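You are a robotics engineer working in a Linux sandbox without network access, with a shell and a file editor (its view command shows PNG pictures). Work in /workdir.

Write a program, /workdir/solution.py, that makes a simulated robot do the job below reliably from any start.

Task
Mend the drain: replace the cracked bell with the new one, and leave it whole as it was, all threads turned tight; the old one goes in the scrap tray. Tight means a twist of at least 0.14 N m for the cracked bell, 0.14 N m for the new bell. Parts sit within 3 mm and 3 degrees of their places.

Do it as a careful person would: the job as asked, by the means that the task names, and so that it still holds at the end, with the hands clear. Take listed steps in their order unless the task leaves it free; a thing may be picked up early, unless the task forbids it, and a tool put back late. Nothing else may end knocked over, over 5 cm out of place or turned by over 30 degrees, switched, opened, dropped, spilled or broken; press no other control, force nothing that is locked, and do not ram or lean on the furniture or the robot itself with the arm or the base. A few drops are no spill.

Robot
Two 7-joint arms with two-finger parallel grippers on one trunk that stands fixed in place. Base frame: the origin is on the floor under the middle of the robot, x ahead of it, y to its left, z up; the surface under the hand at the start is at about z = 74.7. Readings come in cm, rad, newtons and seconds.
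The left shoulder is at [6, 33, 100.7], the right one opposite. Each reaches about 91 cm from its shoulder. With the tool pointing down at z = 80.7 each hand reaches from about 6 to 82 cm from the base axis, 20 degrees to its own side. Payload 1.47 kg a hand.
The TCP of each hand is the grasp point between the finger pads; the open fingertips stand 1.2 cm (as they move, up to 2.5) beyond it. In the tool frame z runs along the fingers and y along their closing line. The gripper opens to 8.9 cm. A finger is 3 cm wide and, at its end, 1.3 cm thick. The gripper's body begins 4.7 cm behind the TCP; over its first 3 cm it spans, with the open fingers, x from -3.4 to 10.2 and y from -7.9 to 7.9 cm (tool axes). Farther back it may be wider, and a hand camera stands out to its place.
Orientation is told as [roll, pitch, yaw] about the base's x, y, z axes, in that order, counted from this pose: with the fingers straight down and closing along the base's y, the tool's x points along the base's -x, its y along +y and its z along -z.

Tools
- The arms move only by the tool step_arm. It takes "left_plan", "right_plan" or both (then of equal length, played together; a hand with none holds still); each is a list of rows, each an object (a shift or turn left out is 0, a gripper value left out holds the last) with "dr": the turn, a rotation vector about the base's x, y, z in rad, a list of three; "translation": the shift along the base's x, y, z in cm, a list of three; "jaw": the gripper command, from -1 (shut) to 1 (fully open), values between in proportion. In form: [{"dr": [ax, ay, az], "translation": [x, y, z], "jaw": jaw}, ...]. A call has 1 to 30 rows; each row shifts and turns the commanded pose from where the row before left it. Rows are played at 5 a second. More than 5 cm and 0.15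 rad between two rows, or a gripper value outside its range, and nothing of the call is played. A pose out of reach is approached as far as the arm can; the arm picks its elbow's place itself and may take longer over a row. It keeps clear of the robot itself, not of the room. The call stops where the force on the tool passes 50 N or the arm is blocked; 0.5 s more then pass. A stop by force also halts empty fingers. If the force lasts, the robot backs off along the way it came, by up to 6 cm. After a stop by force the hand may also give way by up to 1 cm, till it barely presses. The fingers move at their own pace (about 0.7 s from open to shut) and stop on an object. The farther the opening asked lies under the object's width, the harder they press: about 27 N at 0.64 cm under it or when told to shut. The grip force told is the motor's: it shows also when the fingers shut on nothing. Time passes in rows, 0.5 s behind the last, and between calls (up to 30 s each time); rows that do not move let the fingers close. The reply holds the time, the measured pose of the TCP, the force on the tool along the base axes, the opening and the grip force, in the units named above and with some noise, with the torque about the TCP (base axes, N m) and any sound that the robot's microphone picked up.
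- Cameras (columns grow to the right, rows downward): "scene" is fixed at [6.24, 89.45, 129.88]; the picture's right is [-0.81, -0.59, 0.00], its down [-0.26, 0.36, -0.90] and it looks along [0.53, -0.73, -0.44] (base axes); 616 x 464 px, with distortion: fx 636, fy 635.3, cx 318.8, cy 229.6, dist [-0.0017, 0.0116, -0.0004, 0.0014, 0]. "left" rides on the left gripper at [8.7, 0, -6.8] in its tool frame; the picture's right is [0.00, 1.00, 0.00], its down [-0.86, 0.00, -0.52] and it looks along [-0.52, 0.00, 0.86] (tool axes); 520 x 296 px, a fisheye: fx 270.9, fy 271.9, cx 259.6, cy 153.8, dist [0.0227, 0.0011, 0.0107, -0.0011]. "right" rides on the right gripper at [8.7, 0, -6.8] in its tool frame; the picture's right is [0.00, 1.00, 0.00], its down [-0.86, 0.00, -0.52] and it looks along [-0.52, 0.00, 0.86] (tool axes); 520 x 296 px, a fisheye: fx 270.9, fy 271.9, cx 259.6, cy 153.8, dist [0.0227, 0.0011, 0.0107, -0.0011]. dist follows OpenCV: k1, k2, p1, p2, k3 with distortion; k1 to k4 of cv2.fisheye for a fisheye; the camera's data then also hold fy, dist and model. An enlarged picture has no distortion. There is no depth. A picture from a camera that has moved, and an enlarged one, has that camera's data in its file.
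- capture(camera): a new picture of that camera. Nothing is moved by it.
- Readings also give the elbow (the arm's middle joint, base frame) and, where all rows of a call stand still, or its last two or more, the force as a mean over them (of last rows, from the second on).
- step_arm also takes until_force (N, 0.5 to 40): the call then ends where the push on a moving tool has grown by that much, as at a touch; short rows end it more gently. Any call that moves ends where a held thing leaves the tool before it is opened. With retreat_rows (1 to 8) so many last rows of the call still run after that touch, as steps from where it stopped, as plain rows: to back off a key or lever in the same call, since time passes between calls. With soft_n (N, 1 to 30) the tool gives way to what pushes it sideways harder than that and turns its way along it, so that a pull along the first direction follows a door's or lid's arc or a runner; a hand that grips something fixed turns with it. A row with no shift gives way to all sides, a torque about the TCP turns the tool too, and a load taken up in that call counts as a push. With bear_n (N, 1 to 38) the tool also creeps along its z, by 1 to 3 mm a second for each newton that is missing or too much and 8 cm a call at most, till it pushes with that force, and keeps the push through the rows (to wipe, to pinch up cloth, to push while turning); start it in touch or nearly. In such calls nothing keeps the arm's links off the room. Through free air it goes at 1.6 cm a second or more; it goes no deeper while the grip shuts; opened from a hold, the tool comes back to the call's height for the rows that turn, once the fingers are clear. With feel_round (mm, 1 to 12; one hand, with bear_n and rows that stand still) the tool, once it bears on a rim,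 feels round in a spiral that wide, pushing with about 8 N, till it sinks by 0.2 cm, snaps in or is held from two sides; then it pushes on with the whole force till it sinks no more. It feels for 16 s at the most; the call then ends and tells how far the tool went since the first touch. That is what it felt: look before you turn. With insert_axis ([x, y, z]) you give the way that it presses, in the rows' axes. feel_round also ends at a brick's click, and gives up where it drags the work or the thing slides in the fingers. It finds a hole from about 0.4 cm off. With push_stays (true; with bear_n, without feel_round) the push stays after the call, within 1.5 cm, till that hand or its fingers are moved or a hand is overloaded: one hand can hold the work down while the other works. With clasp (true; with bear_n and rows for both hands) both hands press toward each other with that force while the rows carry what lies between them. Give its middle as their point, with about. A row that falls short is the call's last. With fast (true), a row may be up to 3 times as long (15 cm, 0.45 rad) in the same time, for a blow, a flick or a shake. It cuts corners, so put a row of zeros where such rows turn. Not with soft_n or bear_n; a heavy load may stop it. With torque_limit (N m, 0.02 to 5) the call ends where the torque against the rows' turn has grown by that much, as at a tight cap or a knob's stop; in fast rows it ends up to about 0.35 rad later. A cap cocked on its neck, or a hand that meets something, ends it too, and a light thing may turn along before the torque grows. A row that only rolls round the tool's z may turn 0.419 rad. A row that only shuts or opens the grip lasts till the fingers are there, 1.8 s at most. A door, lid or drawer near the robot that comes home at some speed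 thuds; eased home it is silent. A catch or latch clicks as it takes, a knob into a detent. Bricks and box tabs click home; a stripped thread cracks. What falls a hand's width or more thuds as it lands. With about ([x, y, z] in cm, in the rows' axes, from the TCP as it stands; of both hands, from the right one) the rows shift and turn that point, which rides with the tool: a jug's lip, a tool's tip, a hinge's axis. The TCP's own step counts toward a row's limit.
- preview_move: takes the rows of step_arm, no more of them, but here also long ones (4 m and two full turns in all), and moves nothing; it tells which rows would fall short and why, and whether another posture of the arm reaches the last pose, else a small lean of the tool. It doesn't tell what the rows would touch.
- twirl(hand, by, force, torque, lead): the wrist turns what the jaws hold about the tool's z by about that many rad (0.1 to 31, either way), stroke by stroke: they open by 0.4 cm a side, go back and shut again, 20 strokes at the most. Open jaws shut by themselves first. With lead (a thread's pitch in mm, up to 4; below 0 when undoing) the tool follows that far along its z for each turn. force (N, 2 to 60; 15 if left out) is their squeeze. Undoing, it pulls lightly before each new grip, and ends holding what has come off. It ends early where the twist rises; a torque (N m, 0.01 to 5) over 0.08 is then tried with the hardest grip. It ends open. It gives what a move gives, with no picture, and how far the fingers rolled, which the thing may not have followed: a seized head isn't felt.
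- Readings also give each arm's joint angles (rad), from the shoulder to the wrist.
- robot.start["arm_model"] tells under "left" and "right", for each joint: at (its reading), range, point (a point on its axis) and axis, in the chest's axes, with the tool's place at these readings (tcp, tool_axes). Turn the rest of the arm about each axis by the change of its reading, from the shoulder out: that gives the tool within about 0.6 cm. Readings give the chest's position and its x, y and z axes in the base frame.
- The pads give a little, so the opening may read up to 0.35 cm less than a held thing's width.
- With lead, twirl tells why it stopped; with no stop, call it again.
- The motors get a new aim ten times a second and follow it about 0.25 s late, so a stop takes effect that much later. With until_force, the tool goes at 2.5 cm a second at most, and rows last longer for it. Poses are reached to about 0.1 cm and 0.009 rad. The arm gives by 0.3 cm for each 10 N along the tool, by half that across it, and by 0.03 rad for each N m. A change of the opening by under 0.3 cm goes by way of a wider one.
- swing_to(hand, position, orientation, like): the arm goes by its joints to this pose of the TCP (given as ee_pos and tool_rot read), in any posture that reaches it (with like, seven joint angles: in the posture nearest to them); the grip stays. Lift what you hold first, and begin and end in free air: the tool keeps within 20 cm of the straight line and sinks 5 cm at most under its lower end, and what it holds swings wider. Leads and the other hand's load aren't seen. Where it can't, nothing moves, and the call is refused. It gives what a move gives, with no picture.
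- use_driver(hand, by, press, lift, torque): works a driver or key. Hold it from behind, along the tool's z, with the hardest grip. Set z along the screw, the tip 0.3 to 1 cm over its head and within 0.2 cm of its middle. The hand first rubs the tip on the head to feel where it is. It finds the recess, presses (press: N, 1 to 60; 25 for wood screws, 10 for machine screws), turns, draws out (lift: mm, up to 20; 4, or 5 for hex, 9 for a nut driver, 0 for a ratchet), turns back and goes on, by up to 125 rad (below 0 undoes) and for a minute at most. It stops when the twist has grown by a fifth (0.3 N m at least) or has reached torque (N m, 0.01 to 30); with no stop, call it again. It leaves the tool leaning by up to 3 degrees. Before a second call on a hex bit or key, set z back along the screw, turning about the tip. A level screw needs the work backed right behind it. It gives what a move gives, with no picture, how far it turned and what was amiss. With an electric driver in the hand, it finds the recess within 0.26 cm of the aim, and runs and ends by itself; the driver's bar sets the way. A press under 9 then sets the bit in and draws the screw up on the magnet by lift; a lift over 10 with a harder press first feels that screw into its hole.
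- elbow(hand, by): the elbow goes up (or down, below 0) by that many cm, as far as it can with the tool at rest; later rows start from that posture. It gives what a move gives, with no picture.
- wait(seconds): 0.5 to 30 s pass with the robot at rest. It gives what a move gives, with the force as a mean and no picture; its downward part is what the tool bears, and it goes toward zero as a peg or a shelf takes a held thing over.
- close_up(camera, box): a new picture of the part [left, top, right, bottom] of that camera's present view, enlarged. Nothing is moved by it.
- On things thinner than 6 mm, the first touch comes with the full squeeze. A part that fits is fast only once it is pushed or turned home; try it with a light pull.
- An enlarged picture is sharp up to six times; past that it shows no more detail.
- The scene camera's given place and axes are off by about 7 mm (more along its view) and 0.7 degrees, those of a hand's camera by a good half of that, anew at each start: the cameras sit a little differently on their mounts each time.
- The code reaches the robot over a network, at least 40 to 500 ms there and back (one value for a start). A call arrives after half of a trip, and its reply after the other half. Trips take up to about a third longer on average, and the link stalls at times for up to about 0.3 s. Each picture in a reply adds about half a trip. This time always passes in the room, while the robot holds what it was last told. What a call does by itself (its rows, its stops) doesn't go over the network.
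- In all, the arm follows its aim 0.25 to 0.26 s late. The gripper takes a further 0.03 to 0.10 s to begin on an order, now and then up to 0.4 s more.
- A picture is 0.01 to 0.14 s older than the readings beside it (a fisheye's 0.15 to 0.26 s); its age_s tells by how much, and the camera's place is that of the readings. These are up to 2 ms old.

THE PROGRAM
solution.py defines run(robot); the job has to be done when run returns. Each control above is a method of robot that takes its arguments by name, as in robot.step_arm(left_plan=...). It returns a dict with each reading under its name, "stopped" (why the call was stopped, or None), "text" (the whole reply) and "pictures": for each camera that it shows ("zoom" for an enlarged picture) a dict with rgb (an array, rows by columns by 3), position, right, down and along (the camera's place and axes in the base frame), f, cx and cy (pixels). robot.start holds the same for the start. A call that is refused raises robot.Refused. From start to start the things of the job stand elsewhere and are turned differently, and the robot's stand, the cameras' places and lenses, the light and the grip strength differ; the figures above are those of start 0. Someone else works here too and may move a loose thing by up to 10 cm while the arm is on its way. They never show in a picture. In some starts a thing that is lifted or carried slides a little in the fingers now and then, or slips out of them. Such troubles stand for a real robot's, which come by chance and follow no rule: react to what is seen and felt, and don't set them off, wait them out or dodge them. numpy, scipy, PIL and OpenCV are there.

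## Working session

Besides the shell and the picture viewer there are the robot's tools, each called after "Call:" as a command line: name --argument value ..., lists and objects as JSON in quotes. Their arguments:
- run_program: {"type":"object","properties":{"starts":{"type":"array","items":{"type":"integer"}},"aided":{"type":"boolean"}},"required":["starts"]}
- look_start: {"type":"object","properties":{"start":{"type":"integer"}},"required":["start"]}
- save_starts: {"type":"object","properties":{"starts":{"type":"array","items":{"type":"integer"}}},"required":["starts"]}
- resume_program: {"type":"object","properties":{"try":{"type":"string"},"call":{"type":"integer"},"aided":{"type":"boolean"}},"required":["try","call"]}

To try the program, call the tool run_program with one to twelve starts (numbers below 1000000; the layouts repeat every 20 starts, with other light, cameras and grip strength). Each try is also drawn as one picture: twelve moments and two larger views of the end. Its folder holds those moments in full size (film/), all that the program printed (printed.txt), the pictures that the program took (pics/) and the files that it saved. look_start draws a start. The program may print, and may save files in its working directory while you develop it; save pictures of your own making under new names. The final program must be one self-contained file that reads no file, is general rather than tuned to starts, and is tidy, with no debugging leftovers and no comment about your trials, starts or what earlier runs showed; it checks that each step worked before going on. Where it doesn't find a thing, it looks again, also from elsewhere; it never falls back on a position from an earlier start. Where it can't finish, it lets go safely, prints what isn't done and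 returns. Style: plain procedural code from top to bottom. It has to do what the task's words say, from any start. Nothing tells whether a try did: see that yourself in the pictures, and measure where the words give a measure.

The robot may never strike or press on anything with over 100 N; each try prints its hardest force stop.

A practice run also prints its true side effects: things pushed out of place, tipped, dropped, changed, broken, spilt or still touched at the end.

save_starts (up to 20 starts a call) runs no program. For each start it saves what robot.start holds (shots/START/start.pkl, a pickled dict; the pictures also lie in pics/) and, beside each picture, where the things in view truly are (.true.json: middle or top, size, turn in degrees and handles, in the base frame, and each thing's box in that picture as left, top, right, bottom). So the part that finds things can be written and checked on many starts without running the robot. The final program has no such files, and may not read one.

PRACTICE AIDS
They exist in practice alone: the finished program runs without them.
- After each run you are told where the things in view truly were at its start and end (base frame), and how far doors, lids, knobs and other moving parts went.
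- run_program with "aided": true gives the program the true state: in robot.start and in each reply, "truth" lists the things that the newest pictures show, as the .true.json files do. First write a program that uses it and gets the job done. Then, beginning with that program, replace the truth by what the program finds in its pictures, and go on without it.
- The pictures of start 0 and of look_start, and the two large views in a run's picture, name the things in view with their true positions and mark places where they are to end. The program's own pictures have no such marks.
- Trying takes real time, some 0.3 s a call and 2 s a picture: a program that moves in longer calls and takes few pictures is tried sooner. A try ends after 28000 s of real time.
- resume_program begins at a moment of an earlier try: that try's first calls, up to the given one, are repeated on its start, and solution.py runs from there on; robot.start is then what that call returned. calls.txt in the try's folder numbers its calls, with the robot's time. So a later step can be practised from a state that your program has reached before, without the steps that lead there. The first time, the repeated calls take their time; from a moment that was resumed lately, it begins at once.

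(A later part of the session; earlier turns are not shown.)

Call:
run_program --starts '[7,8,1,6,27,28]' --aided true

```text
start 7: the program ran to its end; ended at 62 s after 54 calls; force stops 0; side effects: none; picture: runs/010_start7/film.png
truly, at the start (base frame, cm): strainer basket middle [40.0, 10.0, 85.2], turned -90.0 degrees; slotted drain cover middle [40.0, 10.0, 87.9], turned -90.0 degrees; new bell middle [36.6, -10.3, 77.1], turned 121.0 degrees; trap scrap top [54.4, -11.9, 75.1], turned -72.0 degrees; scrap tray middle [54.4, -11.9, 76.2], turned -72.0 degrees; round bean tin middle [35.0, 46.0, 75.8], turned -90.0 degrees; leaflet middle [70.7, 23.2, 88.0], turned -106.0 degrees; brass finial middle [36.0, -38.5, 75.7], turned 90.0 degrees; brass finial middle [42.5, -38.5, 75.7], turned 90.0 degrees; brass finial middle [29.5, -38.5, 75.7], turned 90.0 degrees; brass finial middle [49.0, -38.5, 75.7], turned 90.0 degrees
truly, at the end (base frame, cm): strainer basket middle [40.0, 10.0, 85.2], turned -90.0 degrees; slotted drain cover middle [39.3, 22.4, 82.2], turned -90.0 degrees; new bell middle [35.9, -33.5, 77.1], turned 161.0 degrees; trap scrap top [54.4, -11.9, 75.1], turned -72.0 degrees; brass finial middle [36.0, -38.5, 75.7], turned 89.0 degrees; round bean tin middle [35.0, 46.0, 75.8], turned -90.0 degrees; brass finial middle [29.5, -38.5, 75.7], turned 90.0 degrees; brass finial middle [42.5, -38.5, 75.7], turned 90.0 degrees; brass finial middle [49.0, -38.5, 75.7], turned 90.0 degrees; square wooden plate middle [33.5, -51.5, 76.6], turned -90.0 degrees; green gift box right inner wall middle [37.0, 57.9, 74.8], turned to 0.0 degrees (shut 90.0, open 0.0); shelf rest middle [41.5, -51.5, 75.4], turned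 -90.0 degrees; green gift box right wall top middle [37.0, 61.3, 74.8], turned to 0.0 degrees (shut 90.0, open 0.0); square wooden plate middle [49.5, -51.5, 76.6], turned -90.0 degrees; green gift box right outer wall middle [37.0, 64.7, 74.8], turned to -0.0 degrees (shut 90.0, open 0.0); green gift box right front ear middle [28.3, 65.7, 74.8], turned to -0.0 degrees (shut 90.0, open 0.0)
truly, parts that move: green gift box right inner wall turns from 90 (shut) to 0 (open) degrees: 0 at the start, 0 to 0 on the way, 0 at the end; green gift box right wall top turns from 90 (shut) to 0 (open) degrees: 0 at the start, 0 to 0 on the way, 0 at the end; green gift box right outer wall turns from 90 (shut) to 0 (open) degrees: -0 at the start, -0 to -0 on the way, -0 at the end; green gift box right front ear turns from 90 (shut) to 0 (open) degrees: -0 at the start, -0 to -0 on the way, -0 at the end; green gift box right back ear turns from 90 (shut) to 0 (open) degrees: 0 at the start, 0 to 0 on the way, 0 at the end; green gift box right lid wing turns from 90 (shut) to 0 (open) degrees: 0 at the start, 0 to 0 on the way, 0 at the end; green gift box front wall turns from 90 (shut) to 0 (open) degrees: 0 at the start, 0 to 0 on the way, 0 at the end

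start 8: the program ran to its end; ended at 37 s after 32 calls; force stops 0; side effects: none; picture: runs/010_start8/film.png
truly, at the start (base frame, cm): strainer basket middle [45.0, 15.0, 85.2], turned -90.0 degrees; slotted drain cover middle [45.0, 15.0, 87.9], turned -90.0 degrees; new bell middle [35.8, -11.4, 77.1], turned -30.0 degrees; trap scrap top [54.7, -7.8, 75.1], turned -90.0 degrees; leaflet middle [72.0, 32.3, 88.0], turned -90.0 degrees; round bean tin middle [40.0, 51.0, 75.8], turned -90.0 degrees; scrap tray middle [54.7, -7.8, 76.2], turned -90.0 degrees; brass finial middle [34.5, -33.5, 75.7], turned 90.0 degrees; brass finial middle [41.0, -33.5, 75.7], turned 90.0 degrees; green gift box right inner wall middle [42.0, 62.9, 74.8], turned to 0.0 degrees (shut 90.0, open 0.0)
truly, at the end (base frame, cm): strainer basket middle [45.0, 15.0, 85.2], turned -90.0 degrees; slotted drain cover middle [45.5, 27.7, 82.2], turned -109.0 degrees; new bell middle [30.8, -27.2, 77.1], turned 34.0 degrees; trap scrap top [54.7, -7.8, 75.1], turned -90.0 degrees; round bean tin middle [40.0, 51.0, 75.8], turned -90.0 degrees; brass finial middle [34.5, -33.5, 75.7], turned 90.0 degrees; brass finial middle [41.0, -33.5, 75.7], turned 90.0 degrees; green gift box right inner wall middle [42.0, 62.9, 74.8], turned to 0.0 degrees (shut 90.0, open 0.0); brass finial middle [47.5, -33.5, 75.7], turned 90.0 degrees; square wooden plate middle [38.5, -46.5, 76.6], turned -90.0 degrees; green gift box right wall top middle [42.0, 66.3, 74.8], turned to 0.0 degrees (shut 90.0, open 0.0); green gift box right outer wall middle [42.0, 69.7, 74.8], turned to -0.0 degrees (shut 90.0, open 0.0); green gift box right front ear middle [33.3, 70.7, 74.8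], turned to -0.0 degrees (shut 90.0, open 0.0); brass finial middle [54.0, -33.5, 75.7], turned 90.0 degrees; shelf rest middle [46.5, -46.5, 75.4], turned -90.0 degrees; green gift box right back ear middle [50.6, 70.7, 74.8], turned to 0.0 degrees (shut 90.0, open 0.0)
truly, parts that move: green gift box right inner wall turns from 90 (shut) to 0 (open) degrees: 0 at the start, 0 to 0 on the way, 0 at the end; green gift box right wall top turns from 90 (shut) to 0 (open) degrees: 0 at the start, 0 to 0 on the way, 0 at the end; green gift box right outer wall turns from 90 (shut) to 0 (open) degrees: -0 at the start, -0 to -0 on the way, -0 at the end; green gift box right front ear turns from 90 (shut) to 0 (open) degrees: -0 at the start, -0 to -0 on the way, -0 at the end; green gift box right back ear turns from 90 (shut) to 0 (open) degrees: 0 at the start, 0 to 0 on the way, 0 at the end; green gift box right lid wing turns from 90 (shut) to 0 (open) degrees: 0 at the start, 0 to 0 on the way, 0 at the end; green gift box front wall turns from 90 (shut) to 0 (open) degrees: 0 at the start, 0 to 0 on the way, 0 at the end

start 1: the program ran to its end; ended at 97 s after 65 calls; force stops 0; side effects: none; picture: runs/010_start1/film.png
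truly, at the start (base frame, cm): strainer basket middle [45.0, 10.0, 85.2], turned -90.0 degrees; slotted drain cover middle [45.0, 10.0, 87.9], turned -90.0 degrees; new bell middle [38.7, -16.1, 77.1], turned -139.0 degrees; trap scrap top [54.9, -13.2, 75.1], turned -89.0 degrees; scrap tray middle [54.9, -13.2, 76.2], turned -89.0 degrees; brass finial middle [41.0, -38.5, 75.7], turned 90.0 degrees; brass finial middle [47.5, -38.5, 75.7], turned 90.0 degrees; brass finial middle [34.5, -38.5, 75.7], turned 90.0 degrees; brass finial middle [54.0, -38.5, 75.7], turned 90.0 degrees; leaflet middle [67.8, 29.6, 88.0], turned -94.0 degrees
truly, at the end (base frame, cm): strainer basket middle [45.0, 10.0, 85.2], turned -90.0 degrees; slotted drain cover middle [45.5, 11.7, 88.5], turned -77.0 degrees; new bell middle [44.1, 6.3, 89.1], turned -138.0 degrees; trap scrap top [54.9, -13.2, 75.1], turned -89.0 degrees; round bean tin middle [40.0, 46.0, 75.8], turned -90.0 degrees; green gift box right inner wall middle [42.0, 57.9, 74.8], turned to 0.0 degrees (shut 90.0, open 0.0); green gift box right wall top middle [42.0, 61.3, 74.8], turned to 0.0 degrees (shut 90.0, open 0.0); scrap tray middle [54.9, -13.2, 76.2], turned -89.0 degrees; green gift box right outer wall middle [42.0, 64.7, 74.8], turned to -0.0 degrees (shut 90.0, open 0.0); green gift box right front ear middle [33.3, 65.7, 74.8], turned to -0.0 degrees (shut 90.0, open 0.0); leaflet middle [67.8, 29.6, 88.0], turned -94.0 degrees; green gift box right back ear middle [50.6, 65.7, 74.8], turned to 0.0 degrees (shut 90.0, open 0.0); green gift box right lid wing middle [59.6, 66.4, 74.8], turned to 0.0 degrees (shut 90.0, open 0.0); green gift box front wall middle [33.2, 77.0, 74.8], turned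 to 0.0 degrees (shut 90.0, open 0.0); green gift box middle [42.0, 77.0, 74.8], turned -90.0 degrees
truly, parts that move: green gift box right inner wall turns from 90 (shut) to 0 (open) degrees: 0 at the start, 0 to 0 on the way, 0 at the end; green gift box right wall top turns from 90 (shut) to 0 (open) degrees: 0 at the start, 0 to 0 on the way, 0 at the end; green gift box right outer wall turns from 90 (shut) to 0 (open) degrees: -0 at the start, -0 to -0 on the way, -0 at the end; green gift box right back ear turns from 90 (shut) to 0 (open) degrees: 0 at the start, 0 to 0 on the way, 0 at the end; green gift box right front ear turns from 90 (shut) to 0 (open) degrees: -0 at the start, -0 to -0 on the way, -0 at the end; green gift box right lid wing turns from 90 (shut) to 0 (open) degrees: 0 at the start, 0 to 0 on the way, 0 at the end; green gift box front wall turns from 90 (shut) to 0 (open) degrees: 0 at the start, 0 to 0 on the way, 0 at the end

start 6: the program ran to its end; ended at 49 s after 32 calls; force stops 0; side effects: none; picture: runs/010_start6/film.png
truly, at the start (base frame, cm): strainer basket middle [45.0, 5.0, 85.2], turned -90.0 degrees; slotted drain cover middle [45.0, 5.0, 87.9], turned -90.0 degrees; new bell middle [37.1, -17.8, 77.1], turned -153.0 degrees; trap scrap top [54.9, -18.8, 75.1], turned -71.0 degrees; leaflet middle [68.3, 20.3, 88.0], turned -87.0 degrees; round bean tin middle [40.0, 41.0, 75.8], turned -90.0 degrees; scrap tray middle [54.9, -18.8, 76.2], turned -71.0 degrees
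truly, at the end (base frame, cm): strainer basket middle [45.0, 5.0, 85.2], turned -90.0 degrees; slotted drain cover middle [45.3, 18.7, 81.8], turned -92.0 degrees; new bell middle [41.1, -12.5, 77.1], turned -98.0 degrees; trap scrap top [55.3, -18.8, 75.1], turned -71.0 degrees; round bean tin middle [40.0, 41.0, 75.8], turned -90.0 degrees; scrap tray middle [55.3, -18.8, 76.2], turned -71.0 degrees; green gift box right inner wall middle [42.0, 52.9, 74.8], turned to 0.0 degrees (shut 90.0, open 0.0); green gift box right wall top middle [42.0, 56.3, 74.8], turned to 0.0 degrees (shut 90.0, open 0.0); green gift box right outer wall middle [42.0, 59.7, 74.8], turned to -0.0 degrees (shut 90.0, open 0.0); green gift box right front ear middle [33.4, 60.7, 74.8], turned to -0.0 degrees (shut 90.0, open 0.0); green gift box right back ear middle [50.6, 60.7, 74.8], turned to 0.0 degrees (shut 90.0, open 0.0); brass finial middle [41.0, -43.5, 75.7], turned 90.0 degrees; leaflet middle [68.3, 20.3, 88.0], turned -87.0 degrees; brass finial middle [34.5, -43.5, 75.7], turned 90.0 degrees; brass finial middle [47.5, -43.5, 75.7], turned 90.0 degrees; green gift box right lid wing middle [59.6, 61.3, 74.8], turned to 0.0 degrees (shut 90.0, open 0.0)
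truly, parts that move: green gift box right inner wall turns from 90 (shut) to 0 (open) degrees: 0 at the start, 0 to 0 on the way, 0 at the end; green gift box right wall top turns from 90 (shut) to 0 (open) degrees: 0 at the start, 0 to 0 on the way, 0 at the end; green gift box right outer wall turns from 90 (shut) to 0 (open) degrees: -0 at the start, -0 to -0 on the way, -0 at the end; green gift box right front ear turns from 90 (shut) to 0 (open) degrees: -0 at the start, -0 to -0 on the way, -0 at the end; green gift box right back ear turns from 90 (shut) to 0 (open) degrees: 0 at the start, 0 to 0 on the way, 0 at the end; green gift box right lid wing turns from 90 (shut) to 0 (open) degrees: 0 at the start, 0 to 0 on the way, 0 at the end; green gift box front wall turns from 90 (shut) to 0 (open) degrees: 0 at the start, 0 to 0 on the way, 0 at the end

start 27: the program ran to its end; ended at 56 s after 43 calls; force stops 0; side effects: none; picture: runs/010_start27/film.png
truly, at the start (base frame, cm): strainer basket middle [40.0, 10.0, 85.2], turned -90.0 degrees; slotted drain cover middle [40.0, 10.0, 87.9], turned -90.0 degrees; new bell middle [36.6, -10.4, 77.1], turned 121.0 degrees; trap scrap top [54.4, -11.9, 75.1], turned -72.0 degrees; leaflet middle [70.7, 23.2, 88.0], turned -106.0 degrees; scrap tray middle [54.4, -11.9, 76.2], turned -72.0 degrees; round bean tin middle [35.0, 46.0, 75.8], turned -90.0 degrees; brass finial middle [36.0, -38.5, 75.7], turned 90.0 degrees; brass finial middle [42.5, -38.5, 75.7], turned 90.0 degrees; brass finial middle [29.5, -38.5, 75.7], turned 90.0 degrees; brass finial middle [49.0, -38.5, 75.7], turned 90.0 degrees
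truly, at the end (base frame, cm): strainer basket middle [40.0, 10.0, 85.2], turned -90.0 degrees; slotted drain cover middle [40.5, 22.4, 82.2], turned -53.0 degrees; new bell middle [32.6, -8.6, 77.1], turned -46.0 degrees; trap scrap top [54.8, -11.9, 75.1], turned -73.0 degrees; round bean tin middle [35.0, 46.0, 75.8], turned -90.0 degrees; green gift box right inner wall middle [37.0, 57.9, 74.8], turned to 0.0 degrees (shut 90.0, open 0.0); green gift box right wall top middle [37.0, 61.3, 74.8], turned to 0.0 degrees (shut 90.0, open 0.0); scrap tray middle [54.8, -11.9, 76.2], turned -73.0 degrees; green gift box right outer wall middle [37.0, 64.7, 74.8], turned to -0.0 degrees (shut 90.0, open 0.0); green gift box right front ear middle [28.4, 65.7, 74.8], turned to -0.0 degrees (shut 90.0, open 0.0); green gift box right back ear middle [45.6, 65.7, 74.8], turned to 0.0 degrees (shut 90.0, open 0.0); brass finial middle [29.5, -38.5, 75.7], turned 90.0 degrees; brass finial middle [36.0, -38.5, 75.7], turned 90.0 degrees; brass finial middle [42.5, -38.5, 75.7], turned 90.0 degrees; green gift box right lid wing middle [54.6, 66.3, 74.8], turned to 0.0 degrees (shut 90.0, open 0.0); brass finial middle [49.0, -38.5, 75.7], turned 90.0 degrees
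truly, parts that move: green gift box right inner wall turns from 90 (shut) to 0 (open) degrees: 0 at the start, 0 to 0 on the way, 0 at the end; green gift box right wall top turns from 90 (shut) to 0 (open) degrees: 0 at the start, 0 to 0 on the way, 0 at the end; green gift box right outer wall turns from 90 (shut) to 0 (open) degrees: -0 at the start, -0 to -0 on the way, -0 at the end; green gift box right front ear turns from 90 (shut) to 0 (open) degrees: -0 at the start, -0 to -0 on the way, -0 at the end; green gift box right back ear turns from 90 (shut) to 0 (open) degrees: 0 at the start, 0 to 0 on the way, 0 at the end; green gift box right lid wing turns from 90 (shut) to 0 (open) degrees: 0 at the start, 0 to 0 on the way, 0 at the end; green gift box front wall turns from 90 (shut) to 0 (open) degrees: 0 at the start, 0 to 0 on the way, 0 at the end

start 28: the program ran to its end; ended at 125 s after 99 calls; force stops 0; side effects: none; picture: runs/010_start28/film.png
truly, at the start (base frame, cm): strainer basket middle [45.0, 15.0, 85.2], turned -90.0 degrees; slotted drain cover middle [45.0, 15.0, 87.9], turned -90.0 degrees; new bell middle [35.8, -11.4, 77.1], turned -30.0 degrees; trap scrap top [54.7, -7.8, 75.1], turned -90.0 degrees; leaflet middle [72.0, 32.3, 88.0], turned -90.0 degrees; round bean tin middle [40.0, 51.0, 75.8], turned -90.0 degrees; scrap tray middle [54.7, -7.8, 76.2], turned -90.0 degrees; brass finial middle [34.5, -33.5, 75.7], turned 90.0 degrees; brass finial middle [41.0, -33.5, 75.7], turned 90.0 degrees; brass finial middle [47.5, -33.5, 75.7], turned 90.0 degrees; green gift box right inner wall middle [42.0, 62.9, 74.8], turned to 0.0 degrees (shut 90.0, open 0.0); brass finial middle [54.0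, -33.5, 75.7], turned 90.0 degrees; green gift box right wall top middle [42.0, 66.3, 74.8], turned to 0.0 degrees (shut 90.0, open 0.0)
truly, at the end (base frame, cm): strainer basket middle [44.6, 15.1, 85.7], turned -82.0 degrees; slotted drain cover middle [47.0, 37.5, 75.9], turned 14.0 degrees; new bell middle [44.1, 11.3, 88.9], turned -23.0 degrees; trap scrap top [54.7, -7.8, 75.1], turned -90.0 degrees; round bean tin middle [40.0, 51.0, 75.8], turned -90.0 degrees; green gift box right inner wall middle [42.0, 62.9, 74.8], turned to 0.0 degrees (shut 90.0, open 0.0); green gift box right wall top middle [42.0, 66.3, 74.8], turned to 0.0 degrees (shut 90.0, open 0.0); scrap tray middle [54.7, -7.8, 76.2], turned -90.0 degrees; green gift box right outer wall middle [42.0, 69.7, 74.8], turned to -0.0 degrees (shut 90.0, open 0.0); green gift box right front ear middle [33.3, 70.7, 74.8], turned to -0.0 degrees (shut 90.0, open 0.0); green gift box right back ear middle [50.6, 70.7, 74.8], turned to 0.0 degrees (shut 90.0, open 0.0); leaflet middle [72.0, 32.3, 88.0], turned -90.0 degrees; green gift box right lid wing middle [59.6, 71.4, 74.8], turned to 0.0 degrees (shut 90.0, open 0.0); green gift box front wall middle [33.2, 82.0, 74.8], turned to 0.0 degrees (shut 90.0, open 0.0); green gift box middle [42.0, 82.0, 74.8], turned -90.0 degrees
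truly, parts that move: green gift box right inner wall turns from 90 (shut) to 0 (open) degrees: 0 at the start, 0 to 0 on the way, 0 at the end; green gift box right wall top turns from 90 (shut) to 0 (open) degrees: 0 at the start, 0 to 0 on the way, 0 at the end; green gift box right outer wall turns from 90 (shut) to 0 (open) degrees: -0 at the start, -0 to -0 on the way, -0 at the end; green gift box right back ear turns from 90 (shut) to 0 (open) degrees: 0 at the start, 0 to 0 on the way, 0 at the end; green gift box right lid wing turns from 90 (shut) to 0 (open) degrees: 0 at the start, 0 to 0 on the way, 0 at the end; green gift box right front ear turns from 90 (shut) to 0 (open) degrees: -0 at the start, -0 to -0 on the way, -0 at the end; green gift box front wall turns from 90 (shut) to 0 (open) degrees: 0 at the start, 0 to 0 on the way, 0 at the end
```

```bash
cd /workdir; ls; ls runs; ls dev; cat dev/lib0.py; cat dev/a2.py
```

```text
dev
pics
runs
shots
solution.py
start0
002_start0
003_start0
004_start0
005_start0
006_start0
007_start0
008_start1
008_start2
008_start3
008_start4
009_start10
009_start2
009_start3
009_start5
009_start6
009_start7
009_start8
009_start9
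010_start1
010_start27
010_start28
010_start6
010_start7
010_start8
a1.py
a2.py
a3.py
e1.py
e2.py
e3.py
e4.py
e5.py
ev.py
fit0.py
fix.pkl
geo.py
lib0.py
mont.py
t1.py
t2.py
t3.py
import numpy as np, cv2, json, pickle
from scipy.spatial.transform import Rotation as Rot
R0=np.diag([-1.,1.,-1.])
S={}
def note(r):
    for k,v in r.items():
        if k.startswith(('left','right','clock')) : S[k]=v
    return r
def pos(h): return np.array(S[h+'_ee_pos'],float)
def rot(h): return Rot.from_euler('xyz',S[h+'_tool_rot'])
def show(tag,h,r):
    print(tag,'t',r.get('clock'),'pos',r[h+'_ee_pos'],'rot',r[h+'_tool_rot'],'F',r[h+'_wrist_force'],'T',r[h+'_ft_torque'],'w',r[h+'_grip_width'],r[h+'_grasp_force'],'stop',r['stopped'])
    for l in r['text'].split('\n'):
        if r['stopped'] and l==r['stopped']: continue
        if not l.startswith(('left_','right_','chest','clock','left joints','right joints')): print('     |',l)
def rows_to(h,p,rpy=None,step=3.0,astep=0.14,jaw=None):
    d=np.array(p,float)-pos(h)
    w=np.zeros(3) if rpy is None else (Rot.from_euler('xyz',rpy)*rot(h).inv()).as_rotvec()
    n=int(max(1,np.ceil(np.linalg.norm(d)/step),np.ceil(np.linalg.norm(w)/astep)))
    row={'translation':(d/n).tolist(),'dr':(w/n).tolist()}
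    if jaw is not None: row['jaw']=jaw
    return [dict(row) for _ in range(n)]
def go(robot,h,p,rpy=None,step=3.0,jaw=None,tag='go',**kw):
    rows=rows_to(h,p,rpy,step,jaw=jaw)
    for i in range(0,len(rows),30):
        r=note(robot.step_arm(**{h+'_plan':rows[i:i+30]},**kw))
        if r['stopped']: break
    show(tag+str(np.round(p,2)),h,r)
    return r
def act(robot,h,rows,tag='act',**kw):
    r=note(robot.step_arm(**{h+'_plan':rows},**kw)); show(tag,h,r); return r
def jaw(robot,h,width):
    return act(robot,h,[{'jaw':float(np.clip(width/8.9*2-1,-1,1))}],tag='jaw')
def truth(r,names=('bell','cover','basket','tray')):
    t=r['truth']
    if isinstance(t,dict): t=t.get('things',t)
    for x in t:
        if any(n in x['name'] for n in names): print('   TRUE',x)
def T(r,name):
    t=r['truth']
    if isinstance(t,dict): t=t.get('things',t)
    for x in t:
        if x['name']==name: return x
CMD={}
def init(h,yaw=None):
    CMD[h]=np.r_[pos(h),S[h+'_tool_rot'][2] if yaw is None else yaw]
def mv(robot,h,p=None,yaw=None,step=3.0,astep=0.14,jaw=None,still=0,tag='mv',**kw):
    a=CMD[h].copy(); b=a.copy()
    if p is not None: b[:3]=p
    if yaw is not None: b[3]=yaw
    d=b-a
    n=int(max(1,np.ceil(np.linalg.norm(d[:3])/step),np.ceil(abs(d[3])/astep)))
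    row={'translation':(d[:3]/n).tolist(),'dr':[0,0,d[3]/n]}
    if jaw is not None: row['jaw']=jaw
    rows=[dict(row) for _ in range(n)]+[{'translation':[0,0,0]}]*still
    for i in range(0,len(rows),30):
        r=note(robot.step_arm(**{h+'_plan':rows[i:i+30]},**kw))
        if r['stopped']: break
    CMD[h]=b
    if r['stopped'] or 'bear_n' in kw:
        L=np.linalg.norm(d[:3])
        if L>1e-6: CMD[h][:3]=a[:3]+d[:3]*np.dot(pos(h)-a[:3],d[:3])/L**2
        if 'bear_n' in kw: CMD[h][2]=pos(h)[2]
        if abs(d[3])>1e-6:
            mid=(a[3]+b[3])/2
            CMD[h][3]=mid+(S[h+'_tool_rot'][2]-mid+np.pi)%(2*np.pi)-np.pi
    show(tag+str(np.round(b,2)),h,r)
    return r
pi=np.pi
import builtins
OUT=[]
def print(*a): OUT.append(' '.join(str(x) for x in a))
LOG=[]
def quiet(tag,h,r):
    extra=[l for l in r['text'].split('\n') if not l.startswith(('left_','right_','chest','clock','left joints','right joints')) and 'changed by as much' not in l]
    if extra or tag.startswith('!'): print(tag,'t',r.get('clock'),r[h+'_ee_pos'],r[h+'_tool_rot'],'F',r[h+'_wrist_force'],'T',r[h+'_ft_torque'],'w',r[h+'_grip_width'],r[h+'_grasp_force'],extra)
show=quiet
def snap(robot,h,tag,box=None):
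    r=robot.capture(camera=h) if box is None else robot.close_up(camera=h,box=box)
    p=r['pictures'][h if box is None else 'zoom']
    t=r['truth']; t=t.get('things',t) if isinstance(t,dict) else t
    p=dict(p); p['rgb']=cv2.imencode('.png',p['rgb'])[1]
    LOG.append(dict(tag=tag,hand=h,pic=p,truth=t,pos=pos(h),rpy=S[h+'_tool_rot'],w=S[h+'_grip_width']))
    for x in t:
        n=x['name']
        if n in KNOWN and n not in HELD and 'centre' in x and 'finial' not in n and 'plate' not in n:
            o=KNOWN[n]
            if np.linalg.norm(np.array(o['centre'])-x['centre'])>0.25 or abs((o['yaw']-x['yaw']+180)%360-180)>2: print('MOVED',tag,n,o['centre'],o['yaw'],'->',x['centre'],x['yaw'],x['tilt'])
        if 'centre' in x and 'tilt' in x: KNOWN[n]=x
        if n in HELD: print('  held',tag,n,np.round(np.array(x['centre'])-pos(h),2),'yaw',round((x['yaw']-np.degrees(S[h+'_tool_rot'][2]))%360),'tilt',x['tilt'],'w',S[h+'_grip_width'],'t',S.get('clock'),'z',pos(h)[2])
    return r
KNOWN={};HELD=set()
def K(n): return np.array(KNOWN[n]['centre'])
def lost(h): return S[h+'_grip_width']<0.5
def pick(robot,h,n,top,yaw,width):
    mv(robot,h,[*CMD[h][:2],max(CMD[h][2],95)])
    for k in range(4):
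        c=K(n); y=yaw()
        mv(robot,h,[c[0],c[1],max(95,c[2]+14)],yaw=y,jaw=width/8.9*2-1)
        snap(robot,h,n+' high')
        if np.linalg.norm(K(n)-c)>0.3: continue
        mv(robot,h,[c[0],c[1],c[2]+top+6])
        snap(robot,h,n+' near')
        if np.linalg.norm(K(n)-c)>0.3: mv(robot,h,[c[0],c[1],95]); continue
        mv(robot,h,[c[0],c[1],c[2]+top+1.5],step=1.5)
        mv(robot,h,[c[0],c[1],c[2]+top-2],step=0.3,until_force=3,tag='!touch '+n)
        mv(robot,h,CMD[h][:3]+[0,0,0.25])
        snap(robot,h,n+' at')
        if np.linalg.norm(K(n)-c)>0.3: mv(robot,h,[c[0],c[1],95]); continue
        jaw(robot,h,0); HELD.add(n); snap(robot,h,n+' gripped')
        return
def carry(robot,h,n,xy,zhigh,zlow,yaw=None,release=True):
    for tag,p,y in (('lifted',[*CMD[h][:2],zhigh],None),('carried',[*xy,zhigh],yaw),('lowered',[*xy,zlow+1.5],None)):
        a=CMD[h].copy(); p=np.array(p); m=int(np.ceil(np.linalg.norm(p-a[:3])/6))
        for i in range(1,m+1):
            r=mv(robot,h,a[:3]+(p-a[:3])*i/m,yaw=None if y is None else a[3]+(y-a[3])*i/m,step=2.0); snap(robot,h,n+' '+tag)
            if lost(h) or r['stopped']: break
        if lost(h) or r['stopped']:
            show('!LOST',h,note(robot.wait(seconds=1))); HELD.clear(); KNOWN[n]=dict(KNOWN[n],centre=[0,0,0]); snap(robot,h,n+' lost'); snap(robot,h,n+' lost'); robot.capture(camera='scene')
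            raise RuntimeError('lost')
    mv(robot,h,[*xy,zlow-2],step=0.3,until_force=3,tag='!set '+n); snap(robot,h,n+' down')
    if release: letgo(robot,h,n)
def letgo(robot,h,n):
    jaw(robot,h,4); snap(robot,h,n+' released'); HELD.clear()
    mv(robot,h,[*CMD[h][:2],97]); snap(robot,h,n+' left')
def job(robot):
    note(robot.start); L,R='left','right'; init(L); init(R)
    t=robot.start['truth']; t=t.get('things',t) if isinstance(t,dict) else t
    for x in t:
        if 'tilt' in x: KNOWN[x['name']]=x
    C,B,O,N='slotted drain cover','strainer basket','cracked bell','new bell'
    d=K(C)[:2]
    mv(robot,R,[d[0]-3,d[1]-34,104],yaw=0); snap(robot,R,'right side')
    mv(robot,L,[d[0]-2,d[1]+24,108],yaw=0); snap(robot,L,'left side')
    for y,z in ((0,104),(pi/2,100),(pi,102)):
        mv(robot,L,[d[0],d[1],z],yaw=y); snap(robot,L,'calib'); 0 and snap(robot,L,'calib zoom',[130,0,390,260])
    pick(robot,L,C,1.5,lambda:0,4.2); carry(robot,L,C,d+[2,22.5],93,78.1)
    pick(robot,L,B,1.5,lambda:0,4.2); carry(robot,L,B,d+[-13.3,21],94,78.1)
    mv(robot,L,[d[0]-8,d[1]+30,104])
    for y,z in ((0,104),(-pi/2,100),(-pi,102)):
        mv(robot,R,[d[0],d[1],z],yaw=y); snap(robot,R,'calib'); 0 and snap(robot,R,'calib zoom',[130,0,390,260])
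    pick(robot,R,O,3.3,lambda:-pi/2,3.5)
    r=mv(robot,R,CMD[R][:3]+[0,0,0.3],yaw=0.1,astep=0.1,tag='!unscrew')
    carry(robot,R,O,K('scrap tray')[:2],94,81.1,yaw=0)
    def by():
        y=np.radians(KNOWN[N]['yaw']); return (y-0.3)%pi+0.3-pi
    pick(robot,R,N,3.3,by,3.5)
    carry(robot,R,N,d,94,85.3,yaw=0,release=False)
    mv(robot,R,yaw=-2.0,astep=0.07,bear_n=4,torque_limit=0.3,tag='!screw'); show('!wait',R,note(robot.wait(seconds=1)))
    letgo(robot,R,N)
    mv(robot,R,[d[0]-3,d[1]-34,104],yaw=0); snap(robot,R,'right side')
    pick(robot,L,B,1.5,lambda:0,4.2); carry(robot,L,B,d,94,87.1)
    pick(robot,L,C,1.5,lambda:0,4.2); carry(robot,L,C,d,93,89.8)
def run(robot):
    try: job(robot)
    except RuntimeError as e: print('GAVE UP',e)
    pickle.dump(LOG,open('log.pkl','wb'))
    open('out.txt','w').write('\n'.join(OUT))
```

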